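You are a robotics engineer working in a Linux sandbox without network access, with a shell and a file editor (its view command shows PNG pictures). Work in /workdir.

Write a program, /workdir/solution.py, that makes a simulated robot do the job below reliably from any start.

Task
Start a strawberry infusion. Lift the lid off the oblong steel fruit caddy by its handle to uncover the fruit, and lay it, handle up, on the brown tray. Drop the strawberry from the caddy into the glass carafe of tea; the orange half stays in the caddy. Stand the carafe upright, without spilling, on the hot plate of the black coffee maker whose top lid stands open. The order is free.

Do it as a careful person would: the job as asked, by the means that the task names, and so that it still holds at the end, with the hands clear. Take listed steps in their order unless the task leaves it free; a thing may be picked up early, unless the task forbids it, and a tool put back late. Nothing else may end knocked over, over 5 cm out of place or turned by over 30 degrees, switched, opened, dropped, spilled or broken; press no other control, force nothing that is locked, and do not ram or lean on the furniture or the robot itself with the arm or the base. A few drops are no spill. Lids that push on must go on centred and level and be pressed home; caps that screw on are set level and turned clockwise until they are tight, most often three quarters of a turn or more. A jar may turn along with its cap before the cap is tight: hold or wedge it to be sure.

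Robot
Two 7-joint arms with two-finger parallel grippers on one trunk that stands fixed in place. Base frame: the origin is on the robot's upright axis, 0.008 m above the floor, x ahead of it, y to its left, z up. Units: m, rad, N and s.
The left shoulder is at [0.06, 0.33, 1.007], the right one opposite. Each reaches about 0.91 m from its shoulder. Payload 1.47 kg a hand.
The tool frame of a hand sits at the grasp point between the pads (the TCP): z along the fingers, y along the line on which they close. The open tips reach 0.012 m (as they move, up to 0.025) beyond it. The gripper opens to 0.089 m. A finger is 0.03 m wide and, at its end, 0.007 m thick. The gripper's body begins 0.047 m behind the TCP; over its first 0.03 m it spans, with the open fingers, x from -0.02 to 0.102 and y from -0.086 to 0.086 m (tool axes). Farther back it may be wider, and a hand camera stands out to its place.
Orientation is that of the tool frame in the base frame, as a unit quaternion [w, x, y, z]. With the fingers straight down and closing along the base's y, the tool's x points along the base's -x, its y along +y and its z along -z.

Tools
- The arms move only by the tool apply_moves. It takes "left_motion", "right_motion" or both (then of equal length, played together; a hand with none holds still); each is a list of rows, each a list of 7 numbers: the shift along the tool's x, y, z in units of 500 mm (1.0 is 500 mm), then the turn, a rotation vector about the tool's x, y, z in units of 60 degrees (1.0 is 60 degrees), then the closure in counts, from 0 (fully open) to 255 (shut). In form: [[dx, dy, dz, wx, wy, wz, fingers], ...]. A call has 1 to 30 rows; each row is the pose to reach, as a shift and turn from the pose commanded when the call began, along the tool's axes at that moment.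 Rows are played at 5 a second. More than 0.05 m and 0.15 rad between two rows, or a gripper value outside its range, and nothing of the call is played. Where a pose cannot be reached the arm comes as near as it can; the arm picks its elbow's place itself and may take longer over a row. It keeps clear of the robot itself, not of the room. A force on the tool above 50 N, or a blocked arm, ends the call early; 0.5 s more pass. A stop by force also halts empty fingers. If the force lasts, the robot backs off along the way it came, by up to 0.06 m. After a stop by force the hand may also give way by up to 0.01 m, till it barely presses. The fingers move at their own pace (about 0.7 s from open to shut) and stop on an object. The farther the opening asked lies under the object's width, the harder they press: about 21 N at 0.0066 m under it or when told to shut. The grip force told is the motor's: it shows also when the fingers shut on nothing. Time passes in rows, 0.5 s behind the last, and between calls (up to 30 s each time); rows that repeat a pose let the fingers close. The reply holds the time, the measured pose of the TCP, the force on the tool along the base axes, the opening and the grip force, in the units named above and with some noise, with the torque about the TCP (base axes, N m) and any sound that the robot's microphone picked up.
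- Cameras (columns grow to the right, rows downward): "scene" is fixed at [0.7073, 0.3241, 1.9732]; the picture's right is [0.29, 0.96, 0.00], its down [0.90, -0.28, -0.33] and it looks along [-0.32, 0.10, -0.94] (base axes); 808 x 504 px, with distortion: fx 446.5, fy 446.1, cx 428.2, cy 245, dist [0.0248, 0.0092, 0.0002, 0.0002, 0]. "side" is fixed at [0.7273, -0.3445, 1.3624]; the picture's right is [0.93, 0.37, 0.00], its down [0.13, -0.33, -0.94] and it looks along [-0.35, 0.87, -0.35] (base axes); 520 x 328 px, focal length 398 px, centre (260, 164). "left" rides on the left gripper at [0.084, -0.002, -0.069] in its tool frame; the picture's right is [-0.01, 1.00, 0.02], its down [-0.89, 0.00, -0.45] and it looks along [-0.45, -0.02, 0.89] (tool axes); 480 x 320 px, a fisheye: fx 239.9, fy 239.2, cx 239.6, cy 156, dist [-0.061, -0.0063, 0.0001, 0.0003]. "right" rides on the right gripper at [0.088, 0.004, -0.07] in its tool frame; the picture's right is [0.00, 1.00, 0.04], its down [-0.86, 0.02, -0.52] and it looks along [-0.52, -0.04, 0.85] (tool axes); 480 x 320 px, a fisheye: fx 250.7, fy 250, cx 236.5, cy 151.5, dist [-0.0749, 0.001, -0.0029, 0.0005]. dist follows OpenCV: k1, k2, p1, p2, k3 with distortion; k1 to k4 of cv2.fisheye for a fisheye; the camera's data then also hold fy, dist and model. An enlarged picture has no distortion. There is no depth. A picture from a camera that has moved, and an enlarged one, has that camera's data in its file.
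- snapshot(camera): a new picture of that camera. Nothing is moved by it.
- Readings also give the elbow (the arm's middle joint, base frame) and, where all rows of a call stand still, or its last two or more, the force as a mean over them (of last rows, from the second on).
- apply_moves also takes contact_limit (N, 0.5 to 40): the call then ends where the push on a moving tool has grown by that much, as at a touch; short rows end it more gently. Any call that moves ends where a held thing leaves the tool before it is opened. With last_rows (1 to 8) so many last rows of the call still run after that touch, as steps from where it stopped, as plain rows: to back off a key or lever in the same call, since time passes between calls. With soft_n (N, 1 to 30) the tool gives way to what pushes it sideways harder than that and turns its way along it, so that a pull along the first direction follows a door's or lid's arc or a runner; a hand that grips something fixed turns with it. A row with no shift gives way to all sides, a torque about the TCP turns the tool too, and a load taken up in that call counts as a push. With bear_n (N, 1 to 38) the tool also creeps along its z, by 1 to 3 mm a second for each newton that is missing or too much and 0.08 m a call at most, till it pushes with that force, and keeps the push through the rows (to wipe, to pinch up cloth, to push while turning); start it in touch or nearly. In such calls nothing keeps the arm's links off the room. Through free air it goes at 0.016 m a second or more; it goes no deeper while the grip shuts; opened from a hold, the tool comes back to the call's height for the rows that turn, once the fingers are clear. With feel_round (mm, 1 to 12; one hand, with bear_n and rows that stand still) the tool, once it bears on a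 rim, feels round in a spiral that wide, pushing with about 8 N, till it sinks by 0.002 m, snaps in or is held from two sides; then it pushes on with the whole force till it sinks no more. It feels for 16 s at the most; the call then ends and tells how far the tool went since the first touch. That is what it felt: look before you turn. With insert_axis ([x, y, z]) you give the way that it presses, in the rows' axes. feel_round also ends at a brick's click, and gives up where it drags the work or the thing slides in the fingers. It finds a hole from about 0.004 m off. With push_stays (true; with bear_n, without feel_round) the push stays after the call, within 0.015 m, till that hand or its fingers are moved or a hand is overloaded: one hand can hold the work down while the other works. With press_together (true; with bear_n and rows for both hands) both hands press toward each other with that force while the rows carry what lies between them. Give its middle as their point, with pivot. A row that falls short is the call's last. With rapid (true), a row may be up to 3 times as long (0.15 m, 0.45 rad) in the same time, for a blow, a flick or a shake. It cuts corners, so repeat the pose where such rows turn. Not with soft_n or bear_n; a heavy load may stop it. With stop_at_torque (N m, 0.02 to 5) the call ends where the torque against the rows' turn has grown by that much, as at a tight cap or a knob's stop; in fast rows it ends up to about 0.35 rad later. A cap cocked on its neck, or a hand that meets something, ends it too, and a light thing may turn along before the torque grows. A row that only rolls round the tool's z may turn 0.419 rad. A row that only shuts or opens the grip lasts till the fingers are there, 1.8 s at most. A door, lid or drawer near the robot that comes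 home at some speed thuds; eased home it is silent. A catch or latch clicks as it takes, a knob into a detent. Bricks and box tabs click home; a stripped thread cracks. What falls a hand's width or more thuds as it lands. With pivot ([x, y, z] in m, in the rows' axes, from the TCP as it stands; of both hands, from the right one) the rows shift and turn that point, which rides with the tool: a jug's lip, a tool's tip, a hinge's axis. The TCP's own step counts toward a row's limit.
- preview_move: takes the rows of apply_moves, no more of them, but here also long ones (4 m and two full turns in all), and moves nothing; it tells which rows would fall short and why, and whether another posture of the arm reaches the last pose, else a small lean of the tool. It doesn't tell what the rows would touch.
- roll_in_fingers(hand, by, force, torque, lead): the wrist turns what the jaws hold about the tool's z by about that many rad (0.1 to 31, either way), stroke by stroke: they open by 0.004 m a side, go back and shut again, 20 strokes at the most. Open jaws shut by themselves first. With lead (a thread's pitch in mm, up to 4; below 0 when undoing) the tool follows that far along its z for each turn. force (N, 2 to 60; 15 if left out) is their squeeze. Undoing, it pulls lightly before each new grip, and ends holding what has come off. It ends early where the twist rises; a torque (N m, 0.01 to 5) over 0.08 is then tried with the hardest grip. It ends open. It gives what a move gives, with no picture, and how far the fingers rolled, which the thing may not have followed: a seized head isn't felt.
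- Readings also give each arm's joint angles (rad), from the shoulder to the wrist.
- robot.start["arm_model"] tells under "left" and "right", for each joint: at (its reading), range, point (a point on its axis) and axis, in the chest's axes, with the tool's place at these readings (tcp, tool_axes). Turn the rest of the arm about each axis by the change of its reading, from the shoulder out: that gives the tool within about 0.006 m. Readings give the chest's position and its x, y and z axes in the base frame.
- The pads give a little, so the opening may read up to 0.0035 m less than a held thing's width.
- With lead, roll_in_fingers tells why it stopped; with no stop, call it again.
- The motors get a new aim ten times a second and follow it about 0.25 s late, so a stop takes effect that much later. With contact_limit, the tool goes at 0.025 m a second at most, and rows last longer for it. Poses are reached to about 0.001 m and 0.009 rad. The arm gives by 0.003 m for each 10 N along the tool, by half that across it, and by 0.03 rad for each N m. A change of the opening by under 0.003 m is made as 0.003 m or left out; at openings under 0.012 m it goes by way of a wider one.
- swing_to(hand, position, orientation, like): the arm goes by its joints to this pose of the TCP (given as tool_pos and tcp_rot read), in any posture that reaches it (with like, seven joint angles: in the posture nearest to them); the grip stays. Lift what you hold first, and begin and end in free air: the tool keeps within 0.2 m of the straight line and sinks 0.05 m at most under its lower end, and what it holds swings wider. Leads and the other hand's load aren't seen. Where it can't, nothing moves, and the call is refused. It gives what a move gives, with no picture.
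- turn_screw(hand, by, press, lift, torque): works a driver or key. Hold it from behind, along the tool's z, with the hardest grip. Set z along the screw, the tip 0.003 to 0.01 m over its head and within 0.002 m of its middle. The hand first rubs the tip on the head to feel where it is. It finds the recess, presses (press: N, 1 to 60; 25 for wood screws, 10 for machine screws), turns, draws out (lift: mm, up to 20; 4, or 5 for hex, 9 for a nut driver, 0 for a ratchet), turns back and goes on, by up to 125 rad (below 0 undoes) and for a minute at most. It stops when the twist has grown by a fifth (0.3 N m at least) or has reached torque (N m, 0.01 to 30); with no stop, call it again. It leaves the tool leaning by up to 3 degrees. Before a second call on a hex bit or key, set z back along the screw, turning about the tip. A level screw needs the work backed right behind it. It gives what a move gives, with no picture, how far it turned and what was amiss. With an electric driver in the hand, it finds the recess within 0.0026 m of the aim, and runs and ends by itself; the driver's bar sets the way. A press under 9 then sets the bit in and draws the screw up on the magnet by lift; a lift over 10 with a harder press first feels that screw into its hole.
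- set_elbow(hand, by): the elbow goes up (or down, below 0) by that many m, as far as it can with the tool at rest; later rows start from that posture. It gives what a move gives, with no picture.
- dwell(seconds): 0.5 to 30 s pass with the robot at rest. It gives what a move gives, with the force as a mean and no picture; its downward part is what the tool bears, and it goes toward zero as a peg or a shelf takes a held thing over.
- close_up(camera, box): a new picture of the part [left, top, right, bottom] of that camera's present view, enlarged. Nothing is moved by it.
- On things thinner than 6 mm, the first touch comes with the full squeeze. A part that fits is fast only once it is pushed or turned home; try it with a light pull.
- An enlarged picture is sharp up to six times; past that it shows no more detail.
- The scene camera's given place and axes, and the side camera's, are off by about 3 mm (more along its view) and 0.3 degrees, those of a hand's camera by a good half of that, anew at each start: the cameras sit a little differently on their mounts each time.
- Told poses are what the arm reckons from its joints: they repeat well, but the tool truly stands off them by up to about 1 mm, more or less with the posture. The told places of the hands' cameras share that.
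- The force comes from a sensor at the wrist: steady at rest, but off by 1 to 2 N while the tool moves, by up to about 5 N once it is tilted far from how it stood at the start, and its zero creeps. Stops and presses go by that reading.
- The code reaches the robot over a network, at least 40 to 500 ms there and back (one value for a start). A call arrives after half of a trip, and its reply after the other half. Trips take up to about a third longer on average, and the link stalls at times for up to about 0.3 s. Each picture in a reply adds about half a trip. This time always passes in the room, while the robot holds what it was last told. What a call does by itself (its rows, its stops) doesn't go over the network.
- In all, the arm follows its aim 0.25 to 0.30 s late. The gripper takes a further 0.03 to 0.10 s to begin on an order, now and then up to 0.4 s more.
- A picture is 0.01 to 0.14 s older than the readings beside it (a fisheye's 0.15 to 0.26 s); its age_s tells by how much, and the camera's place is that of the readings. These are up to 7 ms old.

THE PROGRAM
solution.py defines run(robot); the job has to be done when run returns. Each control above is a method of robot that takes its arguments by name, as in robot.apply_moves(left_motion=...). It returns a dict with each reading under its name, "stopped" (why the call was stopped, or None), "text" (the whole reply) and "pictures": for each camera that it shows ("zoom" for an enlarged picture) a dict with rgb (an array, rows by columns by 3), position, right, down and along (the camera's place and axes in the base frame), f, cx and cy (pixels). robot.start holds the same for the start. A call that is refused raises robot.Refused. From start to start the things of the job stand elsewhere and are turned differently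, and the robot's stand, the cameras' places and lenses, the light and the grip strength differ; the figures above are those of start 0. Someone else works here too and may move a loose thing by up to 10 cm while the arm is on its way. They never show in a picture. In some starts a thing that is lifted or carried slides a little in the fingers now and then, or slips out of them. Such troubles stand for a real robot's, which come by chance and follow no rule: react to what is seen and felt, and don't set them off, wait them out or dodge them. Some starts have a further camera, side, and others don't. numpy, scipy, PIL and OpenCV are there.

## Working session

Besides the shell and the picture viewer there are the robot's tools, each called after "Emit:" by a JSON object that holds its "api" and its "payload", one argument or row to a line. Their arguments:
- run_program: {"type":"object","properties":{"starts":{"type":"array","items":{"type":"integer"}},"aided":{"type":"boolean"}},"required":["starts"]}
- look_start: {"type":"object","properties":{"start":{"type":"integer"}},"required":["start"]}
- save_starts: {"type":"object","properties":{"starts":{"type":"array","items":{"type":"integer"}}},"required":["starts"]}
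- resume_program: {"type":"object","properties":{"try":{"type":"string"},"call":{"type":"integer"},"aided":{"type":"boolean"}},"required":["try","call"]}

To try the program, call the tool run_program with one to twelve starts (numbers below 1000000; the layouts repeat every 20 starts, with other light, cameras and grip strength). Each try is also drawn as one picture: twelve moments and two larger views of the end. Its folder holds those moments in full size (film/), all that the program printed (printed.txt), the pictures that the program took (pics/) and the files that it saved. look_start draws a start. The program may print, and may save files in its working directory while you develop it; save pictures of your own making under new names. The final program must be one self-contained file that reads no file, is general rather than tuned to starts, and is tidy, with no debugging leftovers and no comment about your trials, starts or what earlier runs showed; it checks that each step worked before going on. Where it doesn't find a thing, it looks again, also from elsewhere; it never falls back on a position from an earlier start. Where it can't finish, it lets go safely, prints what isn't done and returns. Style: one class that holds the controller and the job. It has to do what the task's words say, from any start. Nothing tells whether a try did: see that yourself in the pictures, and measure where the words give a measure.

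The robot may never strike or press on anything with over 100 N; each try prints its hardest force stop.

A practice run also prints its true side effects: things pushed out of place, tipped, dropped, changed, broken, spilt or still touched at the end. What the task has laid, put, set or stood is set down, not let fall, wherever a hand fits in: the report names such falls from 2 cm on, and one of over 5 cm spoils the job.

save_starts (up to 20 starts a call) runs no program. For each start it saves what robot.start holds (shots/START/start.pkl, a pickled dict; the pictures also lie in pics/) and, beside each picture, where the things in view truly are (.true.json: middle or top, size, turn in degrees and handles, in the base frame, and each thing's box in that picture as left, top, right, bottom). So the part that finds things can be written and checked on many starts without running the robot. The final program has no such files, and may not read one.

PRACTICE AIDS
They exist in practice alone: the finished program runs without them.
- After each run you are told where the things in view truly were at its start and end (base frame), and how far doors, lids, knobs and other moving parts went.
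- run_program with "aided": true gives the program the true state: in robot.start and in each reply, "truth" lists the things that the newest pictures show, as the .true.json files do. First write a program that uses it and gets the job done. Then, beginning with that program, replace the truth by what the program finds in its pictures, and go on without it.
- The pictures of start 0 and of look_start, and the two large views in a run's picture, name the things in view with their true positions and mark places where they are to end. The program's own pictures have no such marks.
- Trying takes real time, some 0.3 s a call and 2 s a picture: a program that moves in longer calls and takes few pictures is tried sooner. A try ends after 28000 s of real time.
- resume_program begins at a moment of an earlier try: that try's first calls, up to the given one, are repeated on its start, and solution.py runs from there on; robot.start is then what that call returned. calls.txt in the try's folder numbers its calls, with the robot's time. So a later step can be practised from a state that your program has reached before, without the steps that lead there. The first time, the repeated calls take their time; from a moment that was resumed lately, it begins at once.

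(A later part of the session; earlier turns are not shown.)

View /tmp/m0.png

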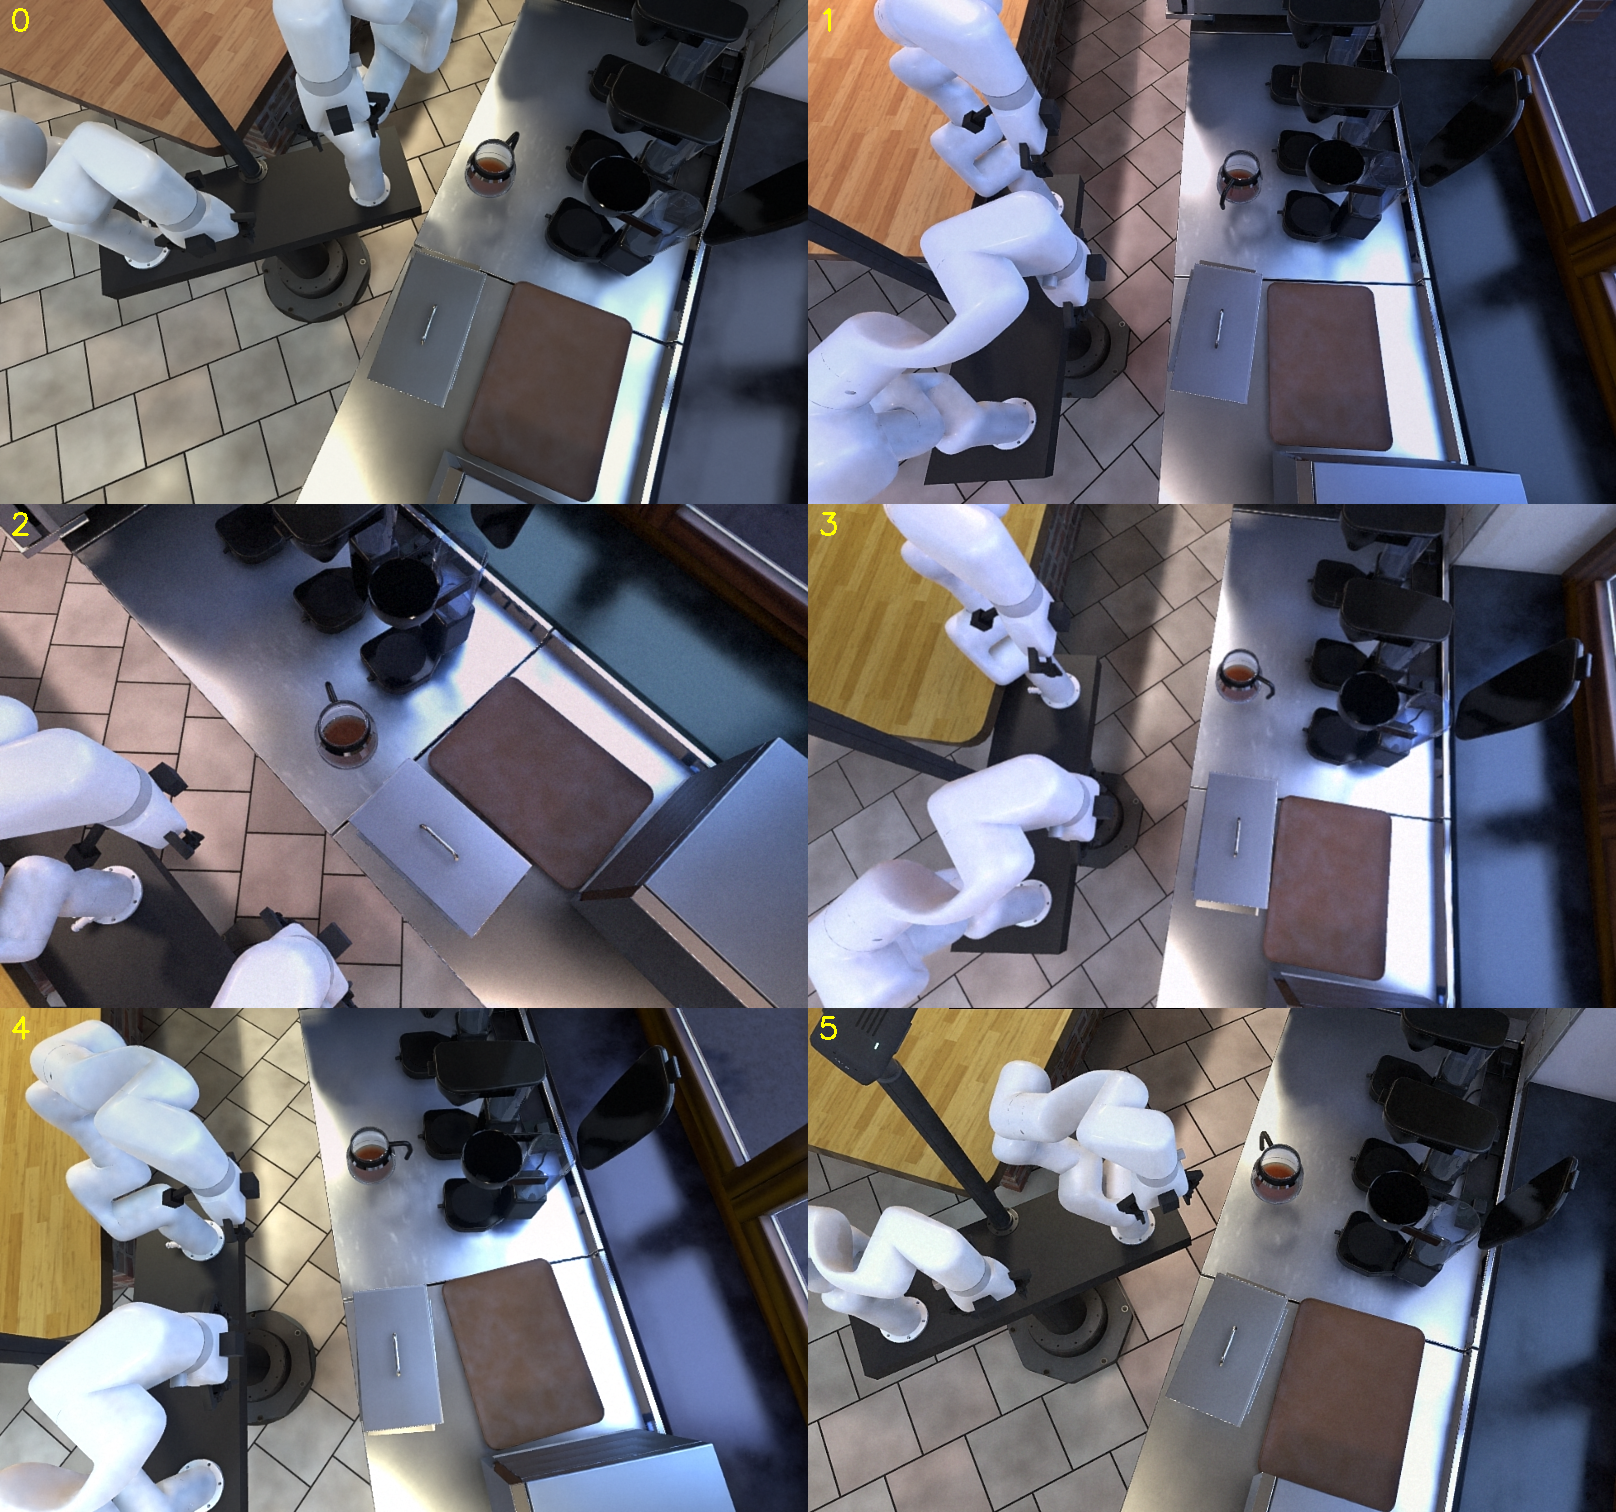

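View /tmp/m1.png

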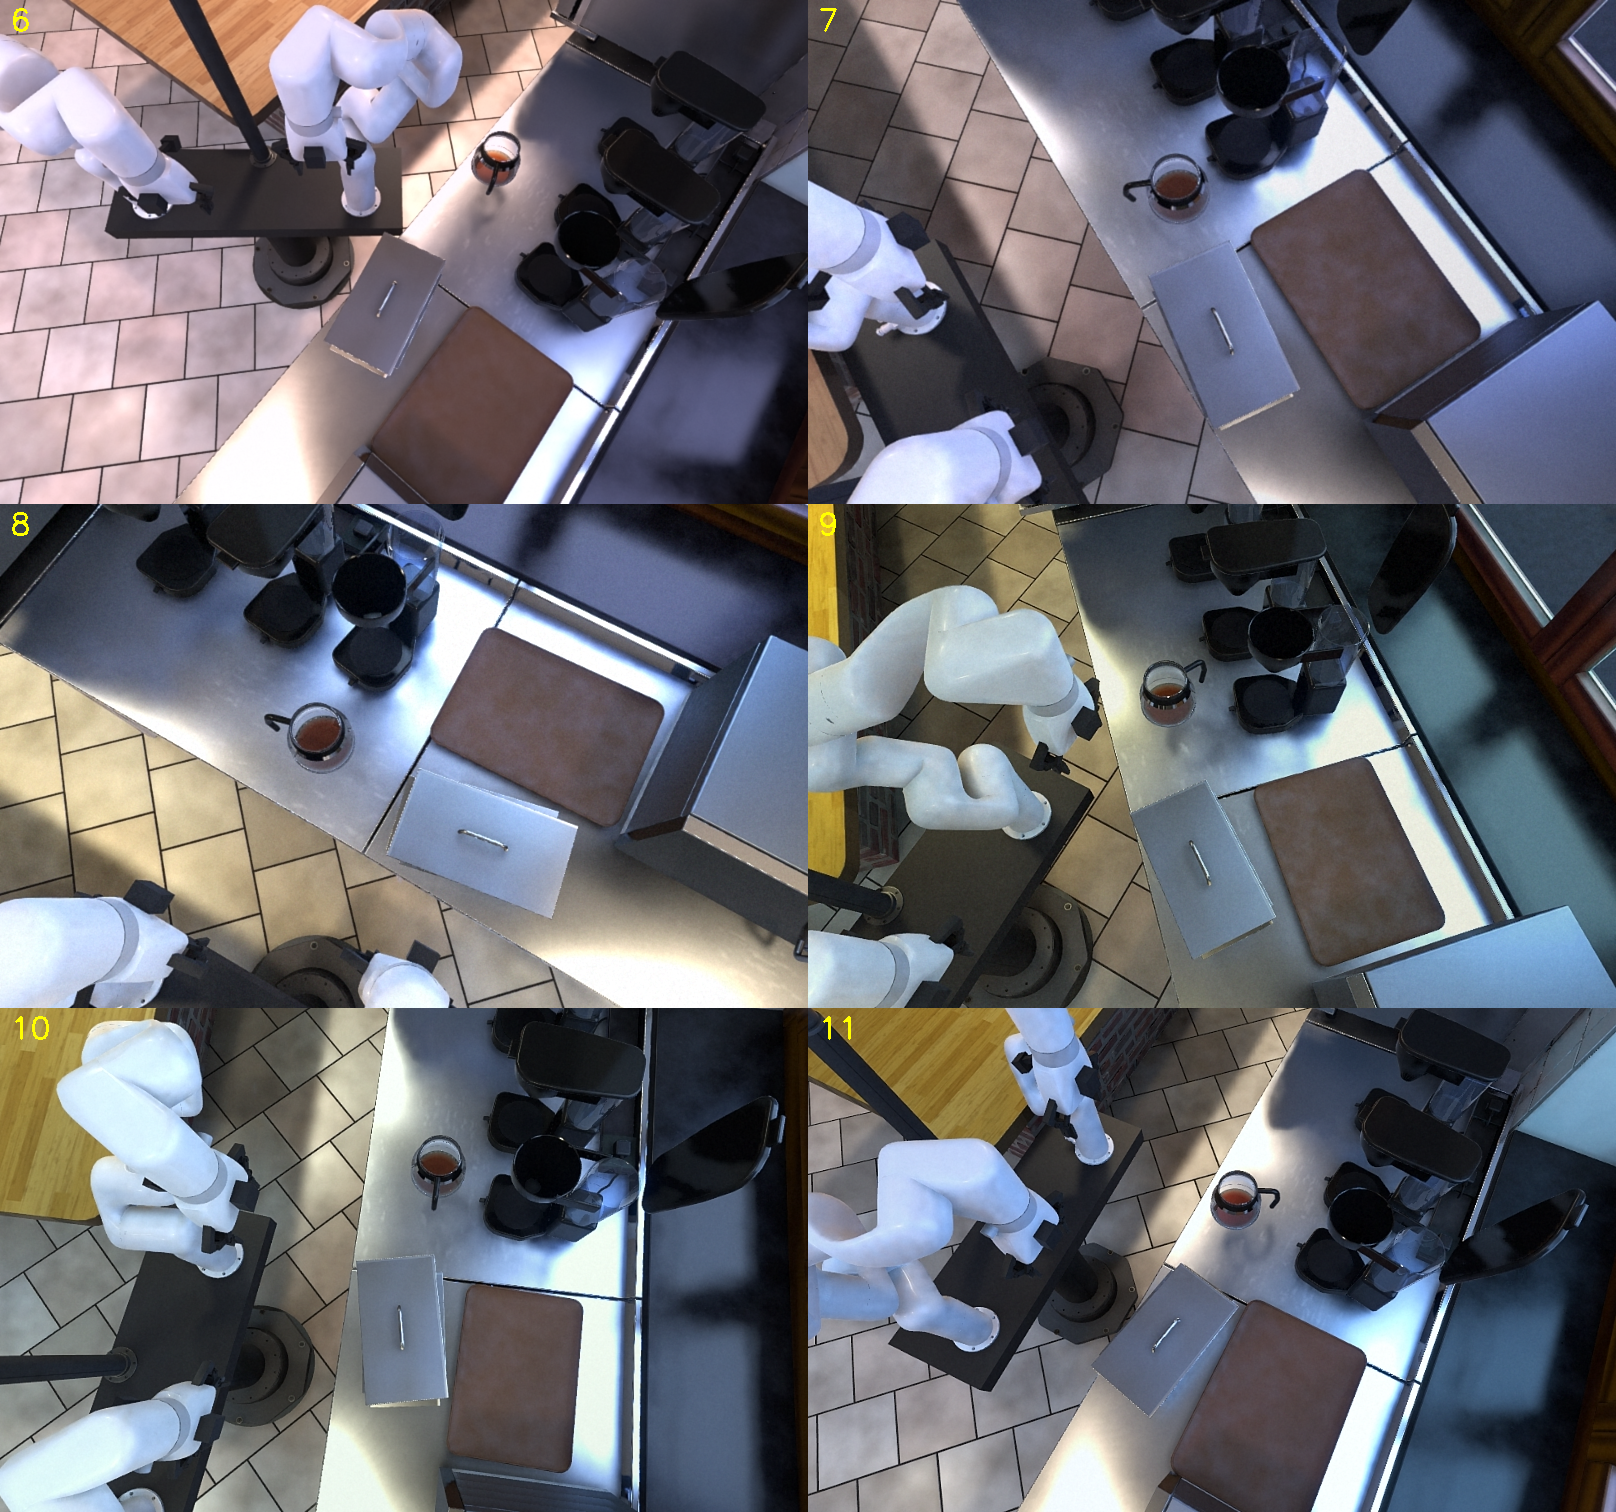

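View /tmp/m2.png

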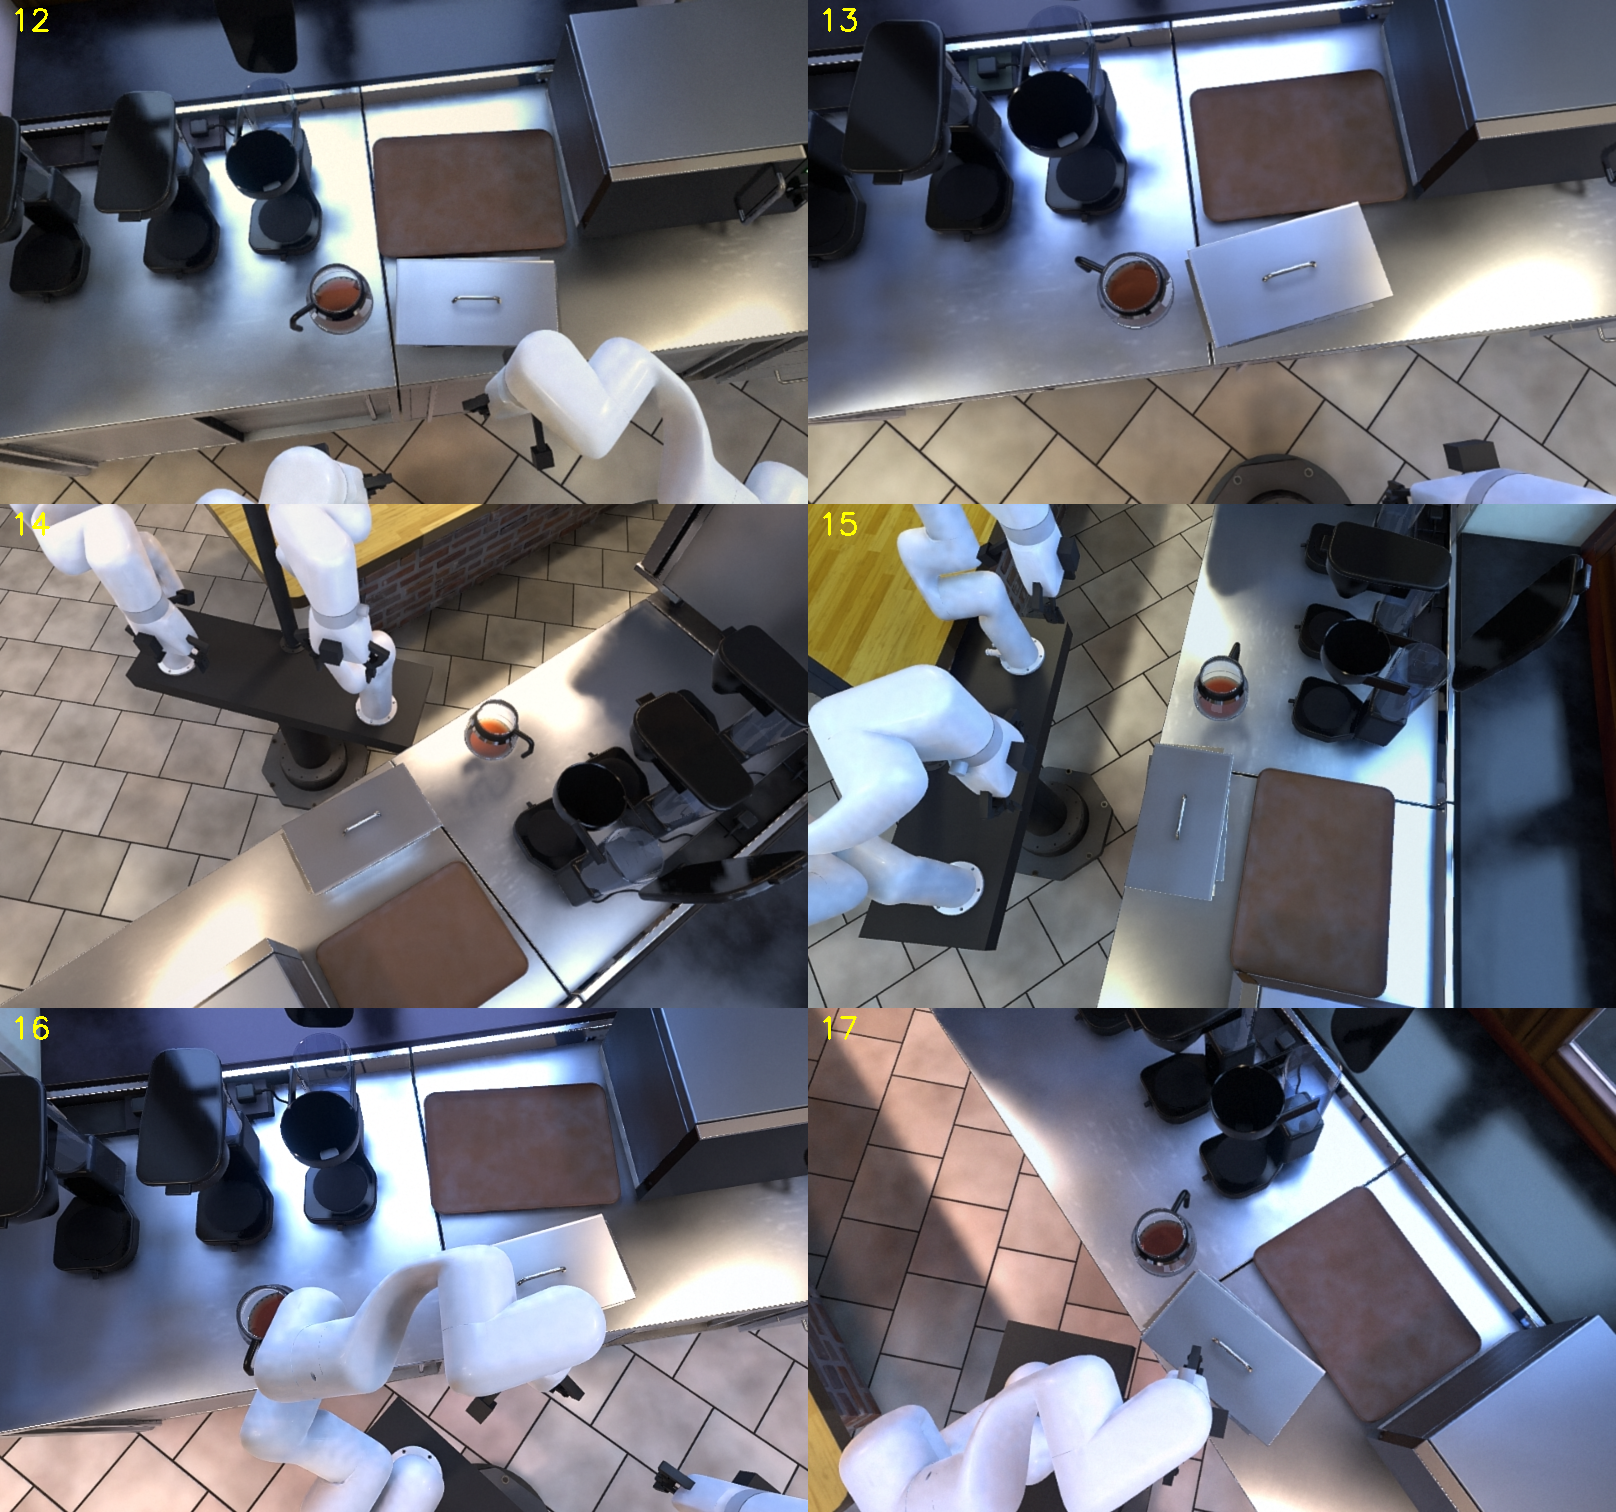

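```bash
cd /workdir; cat > solution.py <<'E'
import numpy as np, pickle
def proj(p,X):
    d=np.array(X)-p['position']; z=d@p['along']
    return np.array([p['cx']+p['f']*(d@p['right'])/z,p['cy']+p['f']*(d@p['down'])/z]),z
def run(robot):
    T={t['name']:t for t in robot.start['truth']} if isinstance(robot.start['truth'],list) else robot.start['truth']
    print(robot.start['truth'])
    for cam in ('scene','side'):
        if cam not in robot.start['pictures']: continue
        p=robot.start['pictures'][cam]
        for X,r in ((T['coffee carafe']['centre'],0.11),(np.array(T['front coffee maker hot plate']['top'])+[0,0,0.12],0.22),(T['pan lid']['centre'],0.12)):
            c,z=proj(p,X); h=p['f']*r/z
            H,W=p['rgb'].shape[:2]
            box=[int(max(0,c[0]-h*1.4)),int(max(0,c[1]-h)),int(min(W,c[0]+h*1.4)),int(min(H,c[1]+h))]
            r=robot.close_up(camera=cam,box=box)
            print(box,r['text'],{k:(v.shape if k=='rgb' else v) for k,v in r['pictures']['zoom'].items()}, list(r))
E
```

```text
(no output)
```

Emit:
{"api": "run_program", "payload": {
  "starts": [4,11],
  "aided": true
}}

```text
start 4: the program ran to its end; ended at 1 s after 6 calls; force stops 0; side effects: none; picture: runs/002_start4/film.png
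truly, at the start (base frame, m): pan lid middle [0.594, -0.076, 0.968], turned 0.0 degrees; serving tray middle [0.902, -0.09, 0.86], turned 98.0 degrees; coffee carafe middle [0.607, 0.455, 0.918], turned 179.0 degrees; front coffee maker hot plate top [0.845, 0.305, 0.885], turned -95.0 degrees
truly, at the end (base frame, m): pan lid middle [0.594, -0.076, 0.968], turned 0.0 degrees; serving tray middle [0.902, -0.09, 0.86], turned 98.0 degrees; coffee carafe middle [0.607, 0.455, 0.918], turned 179.0 degrees; front coffee maker hot plate top [0.845, 0.305, 0.885], turned -95.0 degrees
: -95.0}]
[322, 108, 435, 189] 6.28 times; it has an f, cx and cy of its own {'position': array([ 0.5888, -0.1355,  1.99  ]), 'right': array([ 0.9936, -0.1129,  0.    ]), 'down': array([-0.1082, -0.9526, -0.2842]), 'along': array([ 0.0321,  0.2824, -0.9588]), 'f': 2749.0, 'cx': 516.7, 'cy': 852.6, 'age_s': 0.053, 'rgb': (507, 808, 3)} ['stopped', 'text', '6.28 times; it has an f, cx and cy of its own', 'truth', 'pictures']
[354, 86, 605, 265] 2.84 times; it has an f, cx and cy of its own {'position': array([ 0.5888, -0.1355,  1.99  ]), 'right': array([ 0.9936, -0.1129,  0.    ]), 'down': array([-0.1082, -0.9526, -0.2842]), 'along': array([ 0.0321,  0.2824, -0.9588]), 'f': 1243.3, 'cx': 169.8, 'cy': 447.4, 'age_s': 0.089, 'rgb': (507, 808, 3)} ['stopped', 'text', '2.84 times; it has an f, cx and cy of its own', 'truth', 'pictures']
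[322, 293, 469, 399] 4.81 times; it has an f, cx and cy of its own {'position': array([ 0.5888, -0.1355,  1.99  ]), 'right': array([ 0.9936, -0.1129,  0.    ]), 'down': array([-0.1082, -0.9526, -0.2842]), 'along': array([ 0.0321,  0.2824, -0.9588]), 'f': 2104.2, 'cx': 408.7, 'cy': -234.2, 'age_s': 0.105, 'rgb': (507, 808, 3)} ['stopped', 'text', '4.81 times; it has an f, cx and cy of its own', 'truth', 'pictures']
[110, 223, 303, 328] 2.69 times; it has an f, cx and cy of its own {'position': array([0.3842, 0.9452, 1.3775]), 'right': array([-0.9638, -0.2665,  0.    ]), 'down': array([-0.108 ,  0.3907, -0.9142]), 'along': array([ 0.2436, -0.8811, -0.4054]), 'f': 1135.5, 'cx': 404.1, 'cy': -113.9, 'age_s': 0.113, 'rgb': (328, 520, 3)} ['stopped', 'text', '2.69 times; it has an f, cx and cy of its own', 'truth', 'pictures']
[0, 72, 277, 296] 1.46 times; it has an f, cx and cy of its own {'position': array([0.3842, 0.9452, 1.3775]), 'right': array([-0.9638, -0.2665,  0.    ]), 'down': array([-0.108 ,  0.3907, -0.9142]), 'along': array([ 0.2436, -0.8811, -0.4054]), 'f': 617.1, 'cx': 380.7, 'cy': 134.7, 'age_s': 0.062, 'rgb': (328, 520, 3)} ['stopped', 'text', '1.46 times; it has an f, cx and cy of its own', 'truth', 'pictures']
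[223, 100, 349, 191] 3.60 times; it has an f, cx and cy of its own {'position': array([0.3842, 0.9452, 1.3775]), 'right': array([-0.9638, -0.2665,  0.    ]), 'down': array([-0.108 ,  0.3907, -0.9142]), 'along': array([ 0.2436, -0.8811, -0.4054]), 'f': 1519.0, 'cx': 166.3, 'cy': 230.7, 'age_s': 0.088, 'rgb': (328, 520, 3)} ['stopped', 'text', '3.60 times; it has an f, cx and cy of its own', 'truth', 'pictures']

start 11: the program ran to its end; ended at 1 s after 6 calls; force stops 0; side effects: none; picture: runs/002_start11/film.png
truly, at the start (base frame, m): pan lid middle [0.589, -0.157, 0.985], turned -14.0 degrees; serving tray middle [0.877, -0.195, 0.878], turned 87.0 degrees; coffee carafe middle [0.611, 0.256, 0.936], turned -157.0 degrees; front coffee maker hot plate top [0.874, 0.205, 0.902], turned -102.0 degrees; food pan middle [0.586, -0.155, 0.918], turned -13.0 degrees
truly, at the end (base frame, m): pan lid middle [0.589, -0.157, 0.985], turned -14.0 degrees; serving tray middle [0.877, -0.195, 0.878], turned 87.0 degrees; coffee carafe middle [0.611, 0.256, 0.936], turned -157.0 degrees; front coffee maker hot plate top [0.874, 0.205, 0.902], turned -102.0 degrees; food pan middle [0.586, -0.155, 0.918], turned -13.0 degrees
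_z': [0.868, 0.968]}]
[382, 149, 497, 231] 6.21 times; it has an f, cx and cy of its own {'position': array([ 0.7536, -0.2994,  1.9693]), 'right': array([0.9086, 0.4177, 0.    ]), 'down': array([ 0.3934, -0.8556, -0.3364]), 'along': array([-0.1405,  0.3056, -0.9417]), 'f': 2717.9, 'cx': 168.5, 'cy': 684.3, 'age_s': 0.087, 'rgb': (507, 808, 3)} ['stopped', 'text', '6.21 times; it has an f, cx and cy of its own', 'truth', 'pictures']
[406, 138, 668, 325] 2.72 times; it has an f, cx and cy of its own {'position': array([ 0.7536, -0.2994,  1.9693]), 'right': array([0.9086, 0.4177, 0.    ]), 'down': array([ 0.3934, -0.8556, -0.3364]), 'along': array([-0.1405,  0.3056, -0.9417]), 'f': 1190.4, 'cx': 40.1, 'cy': 329.2, 'age_s': 0.11, 'rgb': (507, 808, 3)} ['stopped', 'text', '2.72 times; it has an f, cx and cy of its own', 'truth', 'pictures']
[287, 270, 435, 376] 4.80 times; it has an f, cx and cy of its own {'position': array([ 0.7536, -0.2994,  1.9693]), 'right': array([0.9086, 0.4177, 0.    ]), 'down': array([ 0.3934, -0.8556, -0.3364]), 'along': array([-0.1405,  0.3056, -0.9417]), 'f': 2098.4, 'cx': 597.3, 'cy': -49.5, 'age_s': 0.058, 'rgb': (507, 808, 3)} ['stopped', 'text', '4.80 times; it has an f, cx and cy of its own', 'truth', 'pictures']
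[161, 218, 347, 328] 2.80 times; it has an f, cx and cy of its own {'position': array([0.6261, 0.8407, 1.3614]), 'right': array([-0.9992,  0.0411,  0.    ]), 'down': array([ 0.014 ,  0.3404, -0.9402]), 'along': array([-0.0386, -0.9394, -0.3406]), 'f': 1169.9, 'cx': 276.8, 'cy': -130.5, 'age_s': 0.077, 'rgb': (328, 520, 3)} ['stopped', 'text', '2.80 times; it has an f, cx and cy of its own', 'truth', 'pictures']
[0, 96, 280, 328] 1.41 times; it has an f, cx and cy of its own {'position': array([0.6261, 0.8407, 1.3614]), 'right': array([-0.9992,  0.0411,  0.    ]), 'down': array([ 0.014 ,  0.3404, -0.9402]), 'along': array([-0.0386, -0.9394, -0.3406]), 'f': 591.6, 'cx': 367.6, 'cy': 96.1, 'age_s': 0.091, 'rgb': (328, 520, 3)} ['stopped', 'text', '1.41 times; it has an f, cx and cy of its own', 'truth', 'pictures']
[192, 122, 324, 216] 3.49 times; it has an f, cx and cy of its own {'position': array([0.6261, 0.8407, 1.3614]), 'right': array([-0.9992,  0.0411,  0.    ]), 'down': array([ 0.014 ,  0.3404, -0.9402]), 'along': array([-0.0386, -0.9394, -0.3406]), 'f': 1460.2, 'cx': 267.0, 'cy': 146.6, 'age_s': 0.105, 'rgb': (328, 520, 3)} ['stopped', 'text', '3.49 times; it has an f, cx and cy of its own', 'truth', 'pictures']
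```

```bash
cd /workdir; ls -R runs/002_start4 | head -50; cat runs/002_start4/calls.txt; mkdir -p dev; cat > dev/mont.py <<'E'
import sys, cv2, numpy as np
def mont(ims,cols,W=None,out='/tmp/m.png',gamma=1.0,labels=None):
    W=W or ims[0].shape[1]
    r=[]
    for k,i in enumerate(ims):
        if i.ndim==2: i=cv2.cvtColor(i,cv2.COLOR_GRAY2BGR)
        i=cv2.resize(i,(W,int(i.shape[0]*W/i.shape[1])),interpolation=cv2.INTER_AREA if W<i.shape[1] else cv2.INTER_CUBIC)
        if gamma!=1: i=(255*(i/255.)**gamma).astype(np.uint8)
        if labels: cv2.putText(i,str(labels[k]),(4,16),0,0.5,(0,255,255),1)
        r.append(i)
    while len(r)%cols: r.append(np.zeros_like(r[0]))
    rows=[]
    for k in range(0,len(r),cols):
        H=max(i.shape[0] for i in r[k:k+cols])
        rows.append(np.hstack([np.pad(i,((0,H-i.shape[0]),(0,0),(0,0))) for i in r[k:k+cols]]))
    cv2.imwrite(out,np.vstack(rows))
if __name__=='__main__':
    cols,W,g=int(sys.argv[1]),int(sys.argv[2]),float(sys.argv[3])
    fs=sys.argv[4:]
    mont([cv2.imread(f) for f in fs],cols,W,gamma=g,labels=[f.replace('runs/','').replace('/pics','').replace('.png','') for f in fs])
E
python3 dev/mont.py 3 560 0.6 runs/002_start4/pics/*zoom*.png runs/002_start11/pics/*zoom*.png
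```

```text
runs/002_start4:
calls.txt
film
film.png
pics
printed.txt
solution.py

runs/002_start4/film:
00_0s.png
01_0s.png
02_0s.png
03_0s.png
04_0s.png
05_0s.png
06_1s.png
07_1s.png
08_1s.png
09_1s.png
10_1s.png
11_1s.png

runs/002_start4/pics:
000_left.json
000_left.png
000_right.json
000_right.png
000_scene.json
000_scene.png
000_side.json
000_side.png
001_zoom.json
001_zoom.png
002_zoom.json
002_zoom.png
003_zoom.json
003_zoom.png
004_zoom.json
004_zoom.png
005_zoom.json
005_zoom.png
006_zoom.json
006_zoom.png
1 0.1 s close_up
2 0.2 s close_up
3 0.4 s close_up
4 0.6 s close_up
5 0.7 s close_up
6 0.9 s close_up
```

View /tmp/m.png

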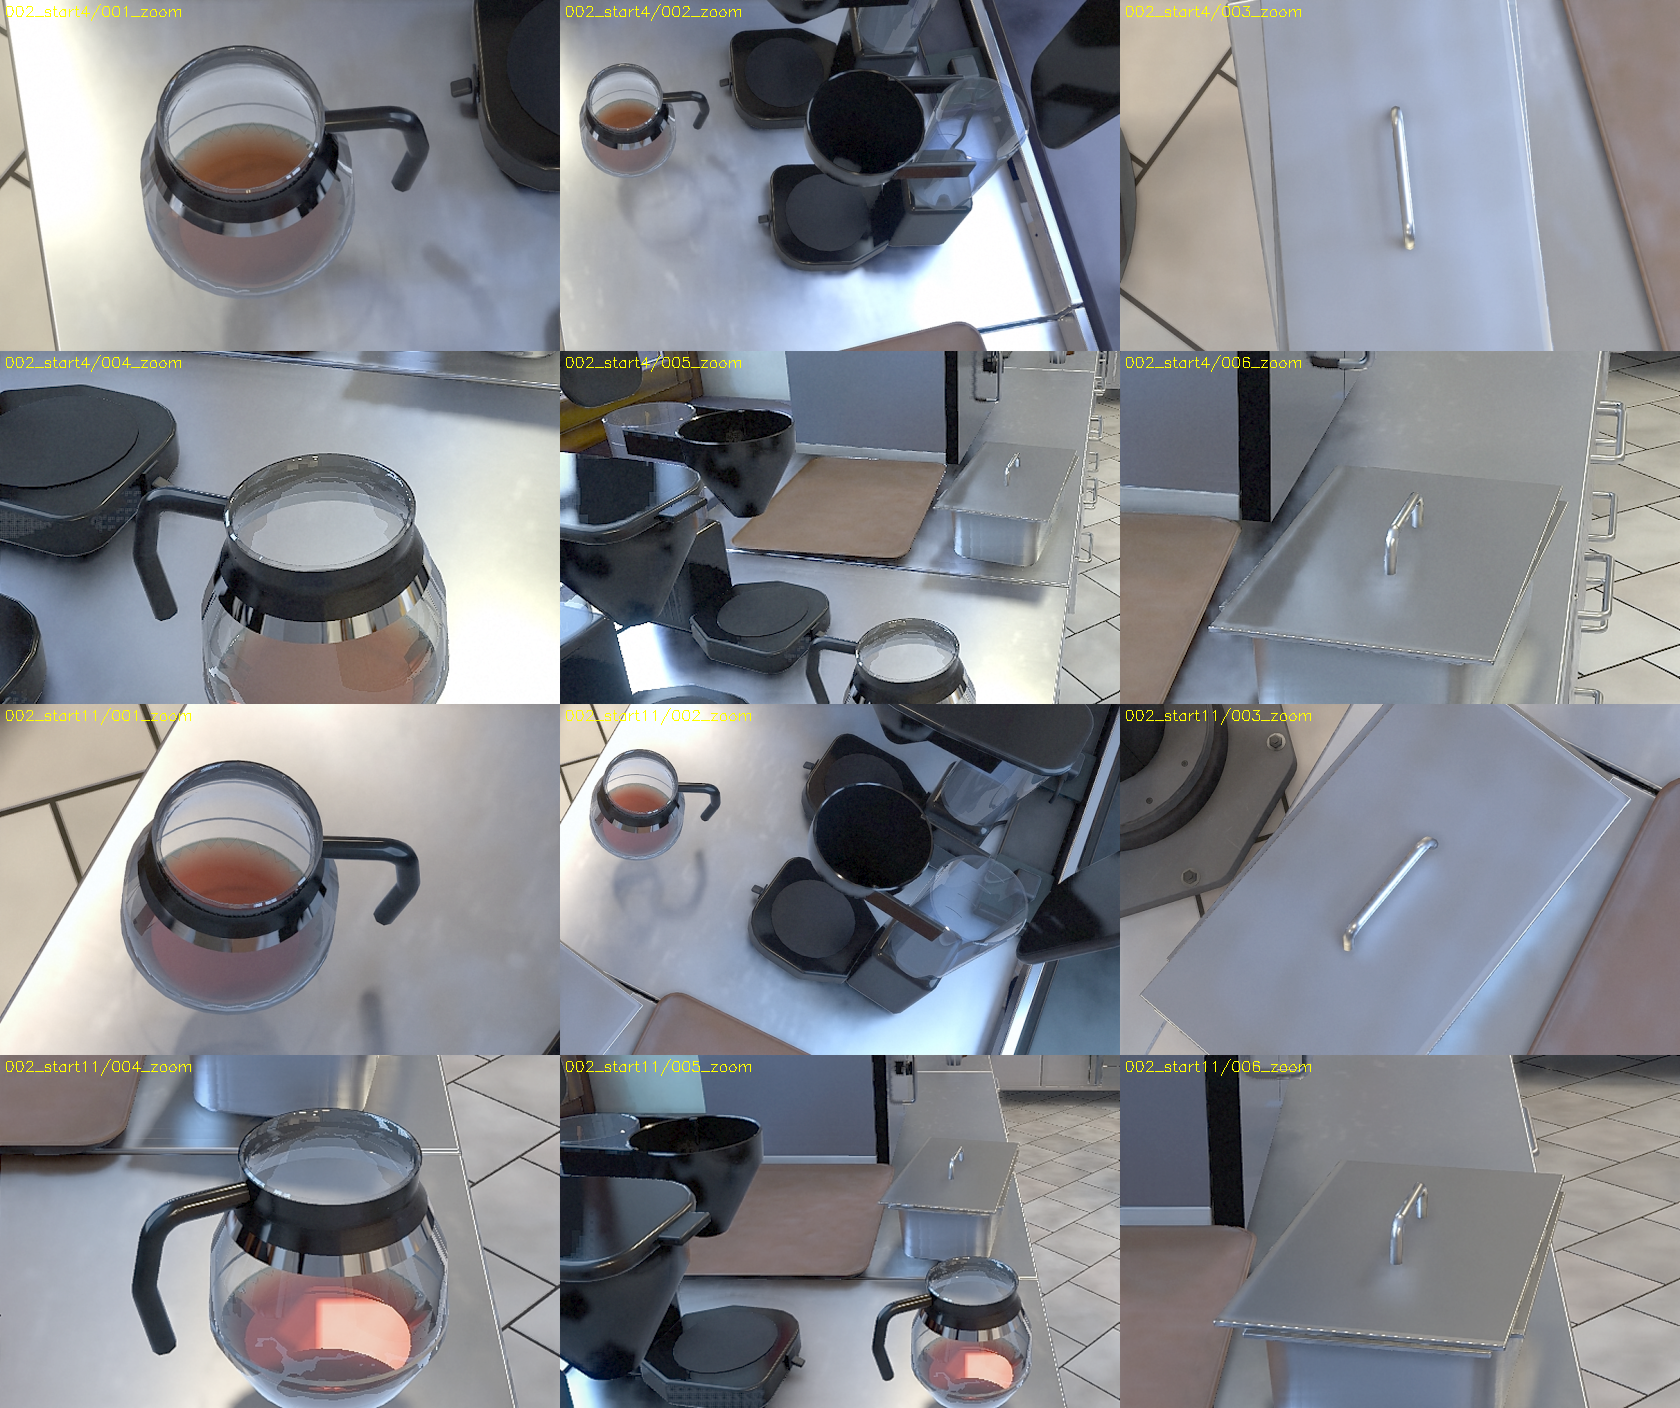

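```bash
cd /workdir; cat > dev/lib.py <<'E'
import numpy as np, cv2, json, pickle, glob, sys
sys.path.insert(0,'/workdir'); sys.path.insert(0,'/workdir/dev')
from mont import mont
np.set_printoptions(precision=4,suppress=True,linewidth=200)
def load(png):
    p=json.load(open(png[:-4]+'.json'))
    for k in ('position','right','down','along','dist'):
        if k in p: p[k]=np.array(p[k],float)
    p['rgb']=cv2.imread(png)[...,::-1].copy(); return p
def project(p,X):
    d=np.asarray(X,float)-p['position']
    x,y,z=d@p['right'],d@p['down'],d@p['along']
    k=p.get('dist')
    if p.get('model')=='fisheye':
        r=np.hypot(x,y)+1e-12; t=np.arctan2(r,z); t2=t*t
        s=t*(1+t2*(k[0]+t2*(k[1]+t2*(k[2]+t2*k[3]))))/r; u,v=x*s,y*s
    else:
        u,v=x/z,y/z
        if k is not None:
            r2=u*u+v*v; s=1+r2*(k[0]+r2*(k[1]+r2*k[4]))
            u,v=u*s+2*k[2]*u*v+k[3]*(r2+2*u*u),v*s+k[2]*(r2+2*v*v)+2*k[3]*u*v
    return np.stack([p['cx']+p['f']*u,p['cy']+p.get('fy',p['f'])*v],-1)
def rect(p,o,a,b,ar,br,res,off=0.5):
    A=np.arange(ar[0],ar[1],res);B=np.arange(br[1],br[0],-res)
    X=np.array(o)+A[None,:,None]*np.array(a)+B[:,None,None]*np.array(b)
    uv=(project(p,X)-off).astype(np.float32)
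    return cv2.remap(p['rgb'],uv[...,0],uv[...,1],cv2.INTER_LINEAR)
def grid(im,ar,br,res,step=0.02,gamma=0.6):
    im=(255*(im/255.)**gamma).astype(np.uint8)[...,::-1].copy(); o=im.copy()
    for v in np.arange(np.ceil(ar[0]/step),ar[1]/step)*step:
        x=int(round((v-ar[0])/res)); cv2.line(o,(x,0),(x,im.shape[0]),(0,255,0),1)
    for v in np.arange(np.ceil(br[0]/step),br[1]/step)*step:
        y=int(round((br[1]-v)/res)); cv2.line(o,(0,y),(im.shape[1],y),(0,255,0),1)
    im=cv2.addWeighted(im,0.75,o,0.25,0)
    for v in np.arange(np.ceil(ar[0]/step),ar[1]/step)*step:
        cv2.putText(im,'%d'%round(v*1000),(int(round((v-ar[0])/res))+1,im.shape[0]-3),0,0.35,(0,0,255),1)
    for v in np.arange(np.ceil(br[0]/step),br[1]/step)*step:
        cv2.putText(im,'%d'%round(v*1000),(1,int(round((br[1]-v)/res))-1),0,0.35,(0,0,255),1)
    return im
def truth(s):
    T={}
    for f in glob.glob(f'/workdir/shots/{s}/pics/*.true.json'):
        for t in json.load(open(f))['things']: T[t['name']]=t
    return T
def start(s): return pickle.load(open(f'/workdir/shots/{s}/start.pkl','rb'))
def u(deg): return np.array([np.cos(np.radians(deg)),np.sin(np.radians(deg)),0])
Z=np.array([0,0,1.])
E
cat > /tmp/a.py <<'E'
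import sys; sys.path.insert(0,'/workdir/dev')
from lib import *
ims=[]
for s in (4,11):
    T=truth(s); c=T['coffee carafe']; h=-u(c['yaw'])
    o=np.array(c['centre'])-0.0275*h; o[2]=c['foot_top_z'][0]
    ar,br=(-0.08,0.14),(-0.01,0.15)
    ims.append(grid(rect(load(f'runs/002_start{s}/pics/004_zoom.png'),o,h,Z,ar,br,0.0004),ar,br,0.0004,0.01))
    br=(-0.08,0.08)
    ims.append(grid(rect(load(f'runs/002_start{s}/pics/001_zoom.png'),o+0.134*Z,h,np.cross(Z,h),ar,br,0.0004),ar,br,0.0004,0.01))
    l=T['pan lid']; ar=(-0.11,0.11)
    ims.append(grid(rect(load(f'runs/002_start{s}/pics/003_zoom.png'),l['handles'][0],u(l['yaw']+90),-u(l['yaw']),ar,br,0.0004),ar,br,0.0004,0.01))
mont(ims,3)
E
python3 /tmp/a.py
```

```text
(no output)
```

View /tmp/m.png

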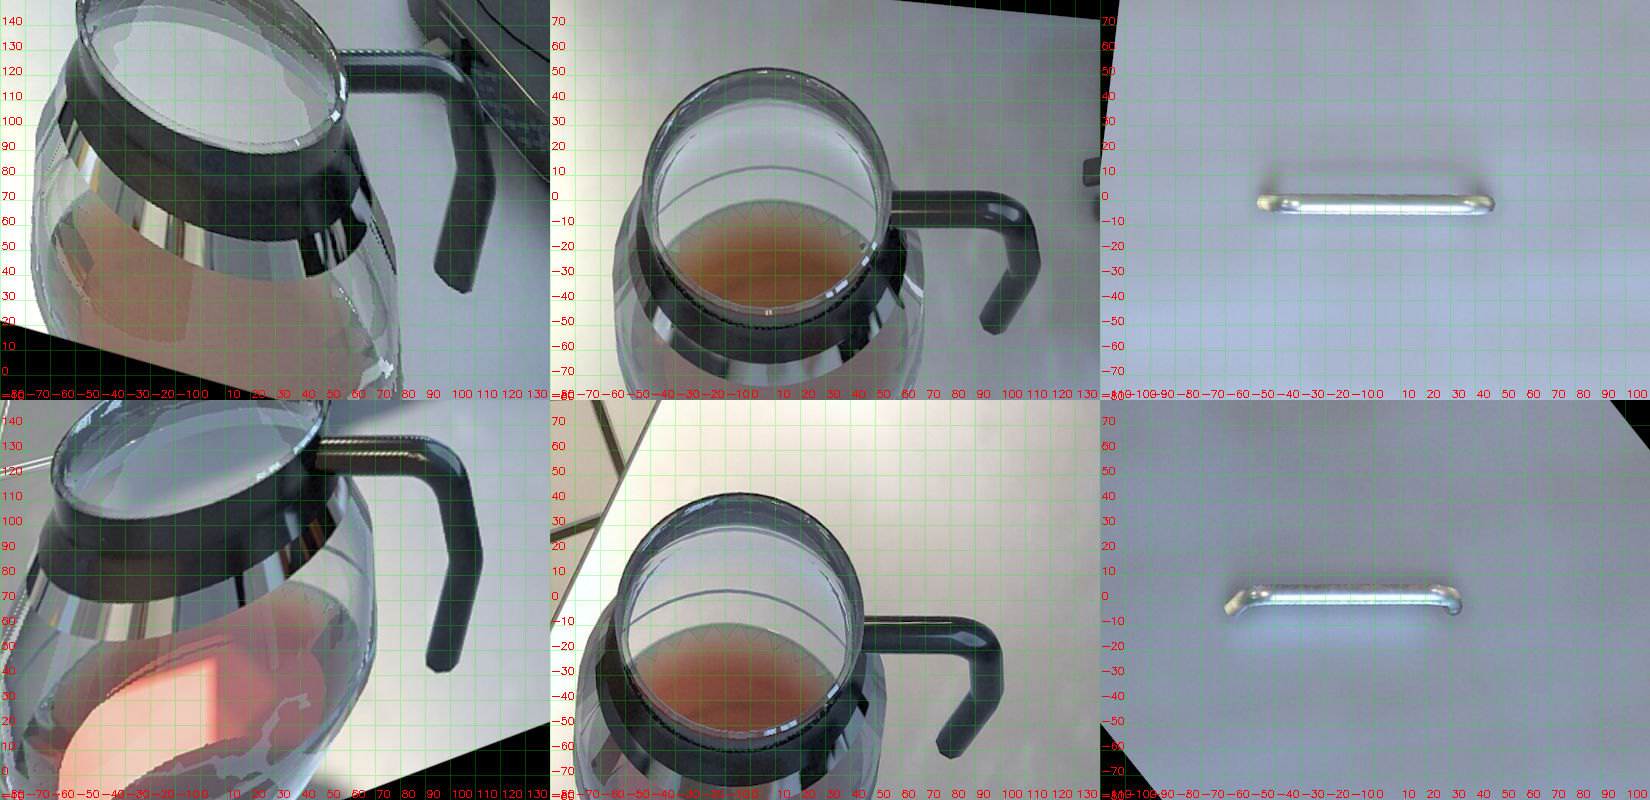

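```bash
cd /workdir; cat > /tmp/a.py <<'E'
import sys; sys.path.insert(0,'/workdir/dev')
from lib import *
np.set_printoptions(precision=3)
ims=[]
w=lambda a:(a+180)%360-180
for s in range(20):
    T=truth(s); P=T['front coffee maker hot plate']; o=np.array(P['top']); y=P['yaw']+90
    A=np.array([u(y),u(y+90)]); f=lambda X:A@(np.array(X)-o)
    c=T['coffee carafe']; h=-u(c['yaw']); ax=np.array(c['centre'])-0.0275*h
    L=np.array([0.06,0.33,0]);R=np.array([0.06,-0.33,0]); d=lambda X,S:round(float(np.hypot(*(np.array(X)-S)[:2])),2)
    l=T['pan lid'];t=T['serving tray']
    print(s,'L',f(L),'car',f(ax),w(c['yaw']+180-y),d(ax,L),'lid',f(l['centre']),w(l['yaw']-y),d(l['centre'],L),d(l['centre'],R),'tray',f(t['centre']),w(t['yaw']-90-y),d(t['centre'],L),d(t['centre'],R),'pl',d(o,L))
    if s in (0,3,10,12,13,16):
        ar,br=(-0.5,0.35),(-0.8,0.6)
        ims.append(grid(rect(start(s)['pictures']['scene'],o-0.034*Z,A[0],A[1],ar,br,0.003),ar,br,0.003,0.1))
mont(ims,6)
E
python3 /tmp/a.py
```

```text
0 L [-0.588 -0.14 ] car [-0.278  0.011] 82.0 0.35 lid [-0.195 -0.429] 12.0 0.49 0.85 tray [ 0.11  -0.381] 10.0 0.74 1.16 pl 0.6
1 L [-0.848 -0.063] car [-0.219  0.063] -109.0 0.64 lid [-0.197 -0.4  ] 2.0 0.73 0.59 tray [ 0.08  -0.404] 9.0 0.99 0.84 pl 0.85
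2 L [-0.828 -0.071] car [-0.213 -0.107] 77.0 0.62 lid [-0.187 -0.401] 13.0 0.72 0.63 tray [ 0.09 -0.4 ] 12.0 0.97 0.88 pl 0.83
3 L [-0.871 -0.051] car [-0.312  0.078] -15.0 0.57 lid [-0.189 -0.359] 10.0 0.75 0.61 tray [ 0.075 -0.391] 7.0 1.01 0.83 pl 0.87
4 L [-0.784 -0.044] car [-0.278  0.127] 4.0 0.53 lid [-0.217 -0.401] 5.0 0.67 0.59 tray [ 0.091 -0.389] 13.0 0.94 0.88 pl 0.79
5 L [-0.613 -0.166] car [-0.282  0.054] 138.0 0.4 lid [-0.203 -0.412] 4.0 0.48 0.87 tray [ 0.088 -0.388] 9.0 0.74 1.15 pl 0.64
6 L [-0.574 -0.177] car [-0.329  0.143] -59.0 0.4 lid [-0.23  -0.375] 20.0 0.4 0.84 tray [ 0.101 -0.393] 9.0 0.71 1.15 pl 0.6
7 L [-0.835 -0.02 ] car [-0.182 -0.058] 165.0 0.65 lid [-0.221 -0.371] 1.0 0.71 0.58 tray [ 0.097 -0.389] 8.0 1.0 0.86 pl 0.84
8 L [-0.838 -0.035] car [-0.227 -0.05 ] 114.0 0.61 lid [-0.195 -0.424] 18.0 0.75 0.58 tray [ 0.108 -0.382] 11.0 1.01 0.87 pl 0.84
9 L [-0.628 -0.162] car [-0.243  0.026] 27.0 0.43 lid [-0.217 -0.392] 17.0 0.47 0.85 tray [ 0.101 -0.392] 9.0 0.76 1.15 pl 0.65
10 L [-0.729 -0.296] car [-0.213  0.039] -82.0 0.61 lid [-0.195 -0.364] 20.0 0.54 0.77 tray [ 0.092 -0.394] 6.0 0.83 0.97 pl 0.79
11 L [-0.822 -0.047] car [-0.29  -0.021] 35.0 0.53 lid [-0.204 -0.413] -2.0 0.72 0.56 tray [ 0.086 -0.391] 9.0 0.97 0.83 pl 0.82
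12 L [-0.851 -0.051] car [-0.187 -0.134] 127.0 0.67 lid [-0.204 -0.405] 1.0 0.74 0.57 tray [ 0.08  -0.396] 5.0 0.99 0.83 pl 0.85
13 L [-0.818 -0.129] car [-0.232 -0.114] 67.0 0.59 lid [-0.202 -0.38 ] 18.0 0.67 0.64 tray [ 0.08  -0.406] 9.0 0.94 0.87 pl 0.83
14 L [-0.585 -0.188] car [-0.289  0.001] 26.0 0.35 lid [-0.193 -0.401] 3.0 0.45 0.88 tray [ 0.107 -0.402] 4.0 0.72 1.17 pl 0.61
15 L [-0.864 -0.04 ] car [-0.256 -0.057] 86.0 0.61 lid [-0.231 -0.389] 10.0 0.72 0.57 tray [ 0.081 -0.391] 9.0 1.01 0.85 pl 0.87
16 L [-0.592 -0.157] car [-0.287  0.111] 164.0 0.41 lid [-0.214 -0.401] 17.0 0.45 0.85 tray [ 0.103 -0.388] 4.0 0.73 1.16 pl 0.61
17 L [-0.556 -0.297] car [-0.235 -0.113] 38.0 0.37 lid [-0.207 -0.383] 25.0 0.36 0.87 tray [ 0.101 -0.391] 7.0 0.66 1.14 pl 0.63
18 L [-0.839 -0.026] car [-0.228 -0.108] 20.0 0.62 lid [-0.221 -0.4  ] 21.0 0.72 0.57 tray [ 0.084 -0.388] 7.0 0.99 0.86 pl 0.84
19 L [-0.606 -0.182] car [-0.284  0.096] -180.0 0.43 lid [-0.209 -0.394] 19.0 0.45 0.88 tray [ 0.083 -0.392] 9.0 0.72 1.16 pl 0.63
```

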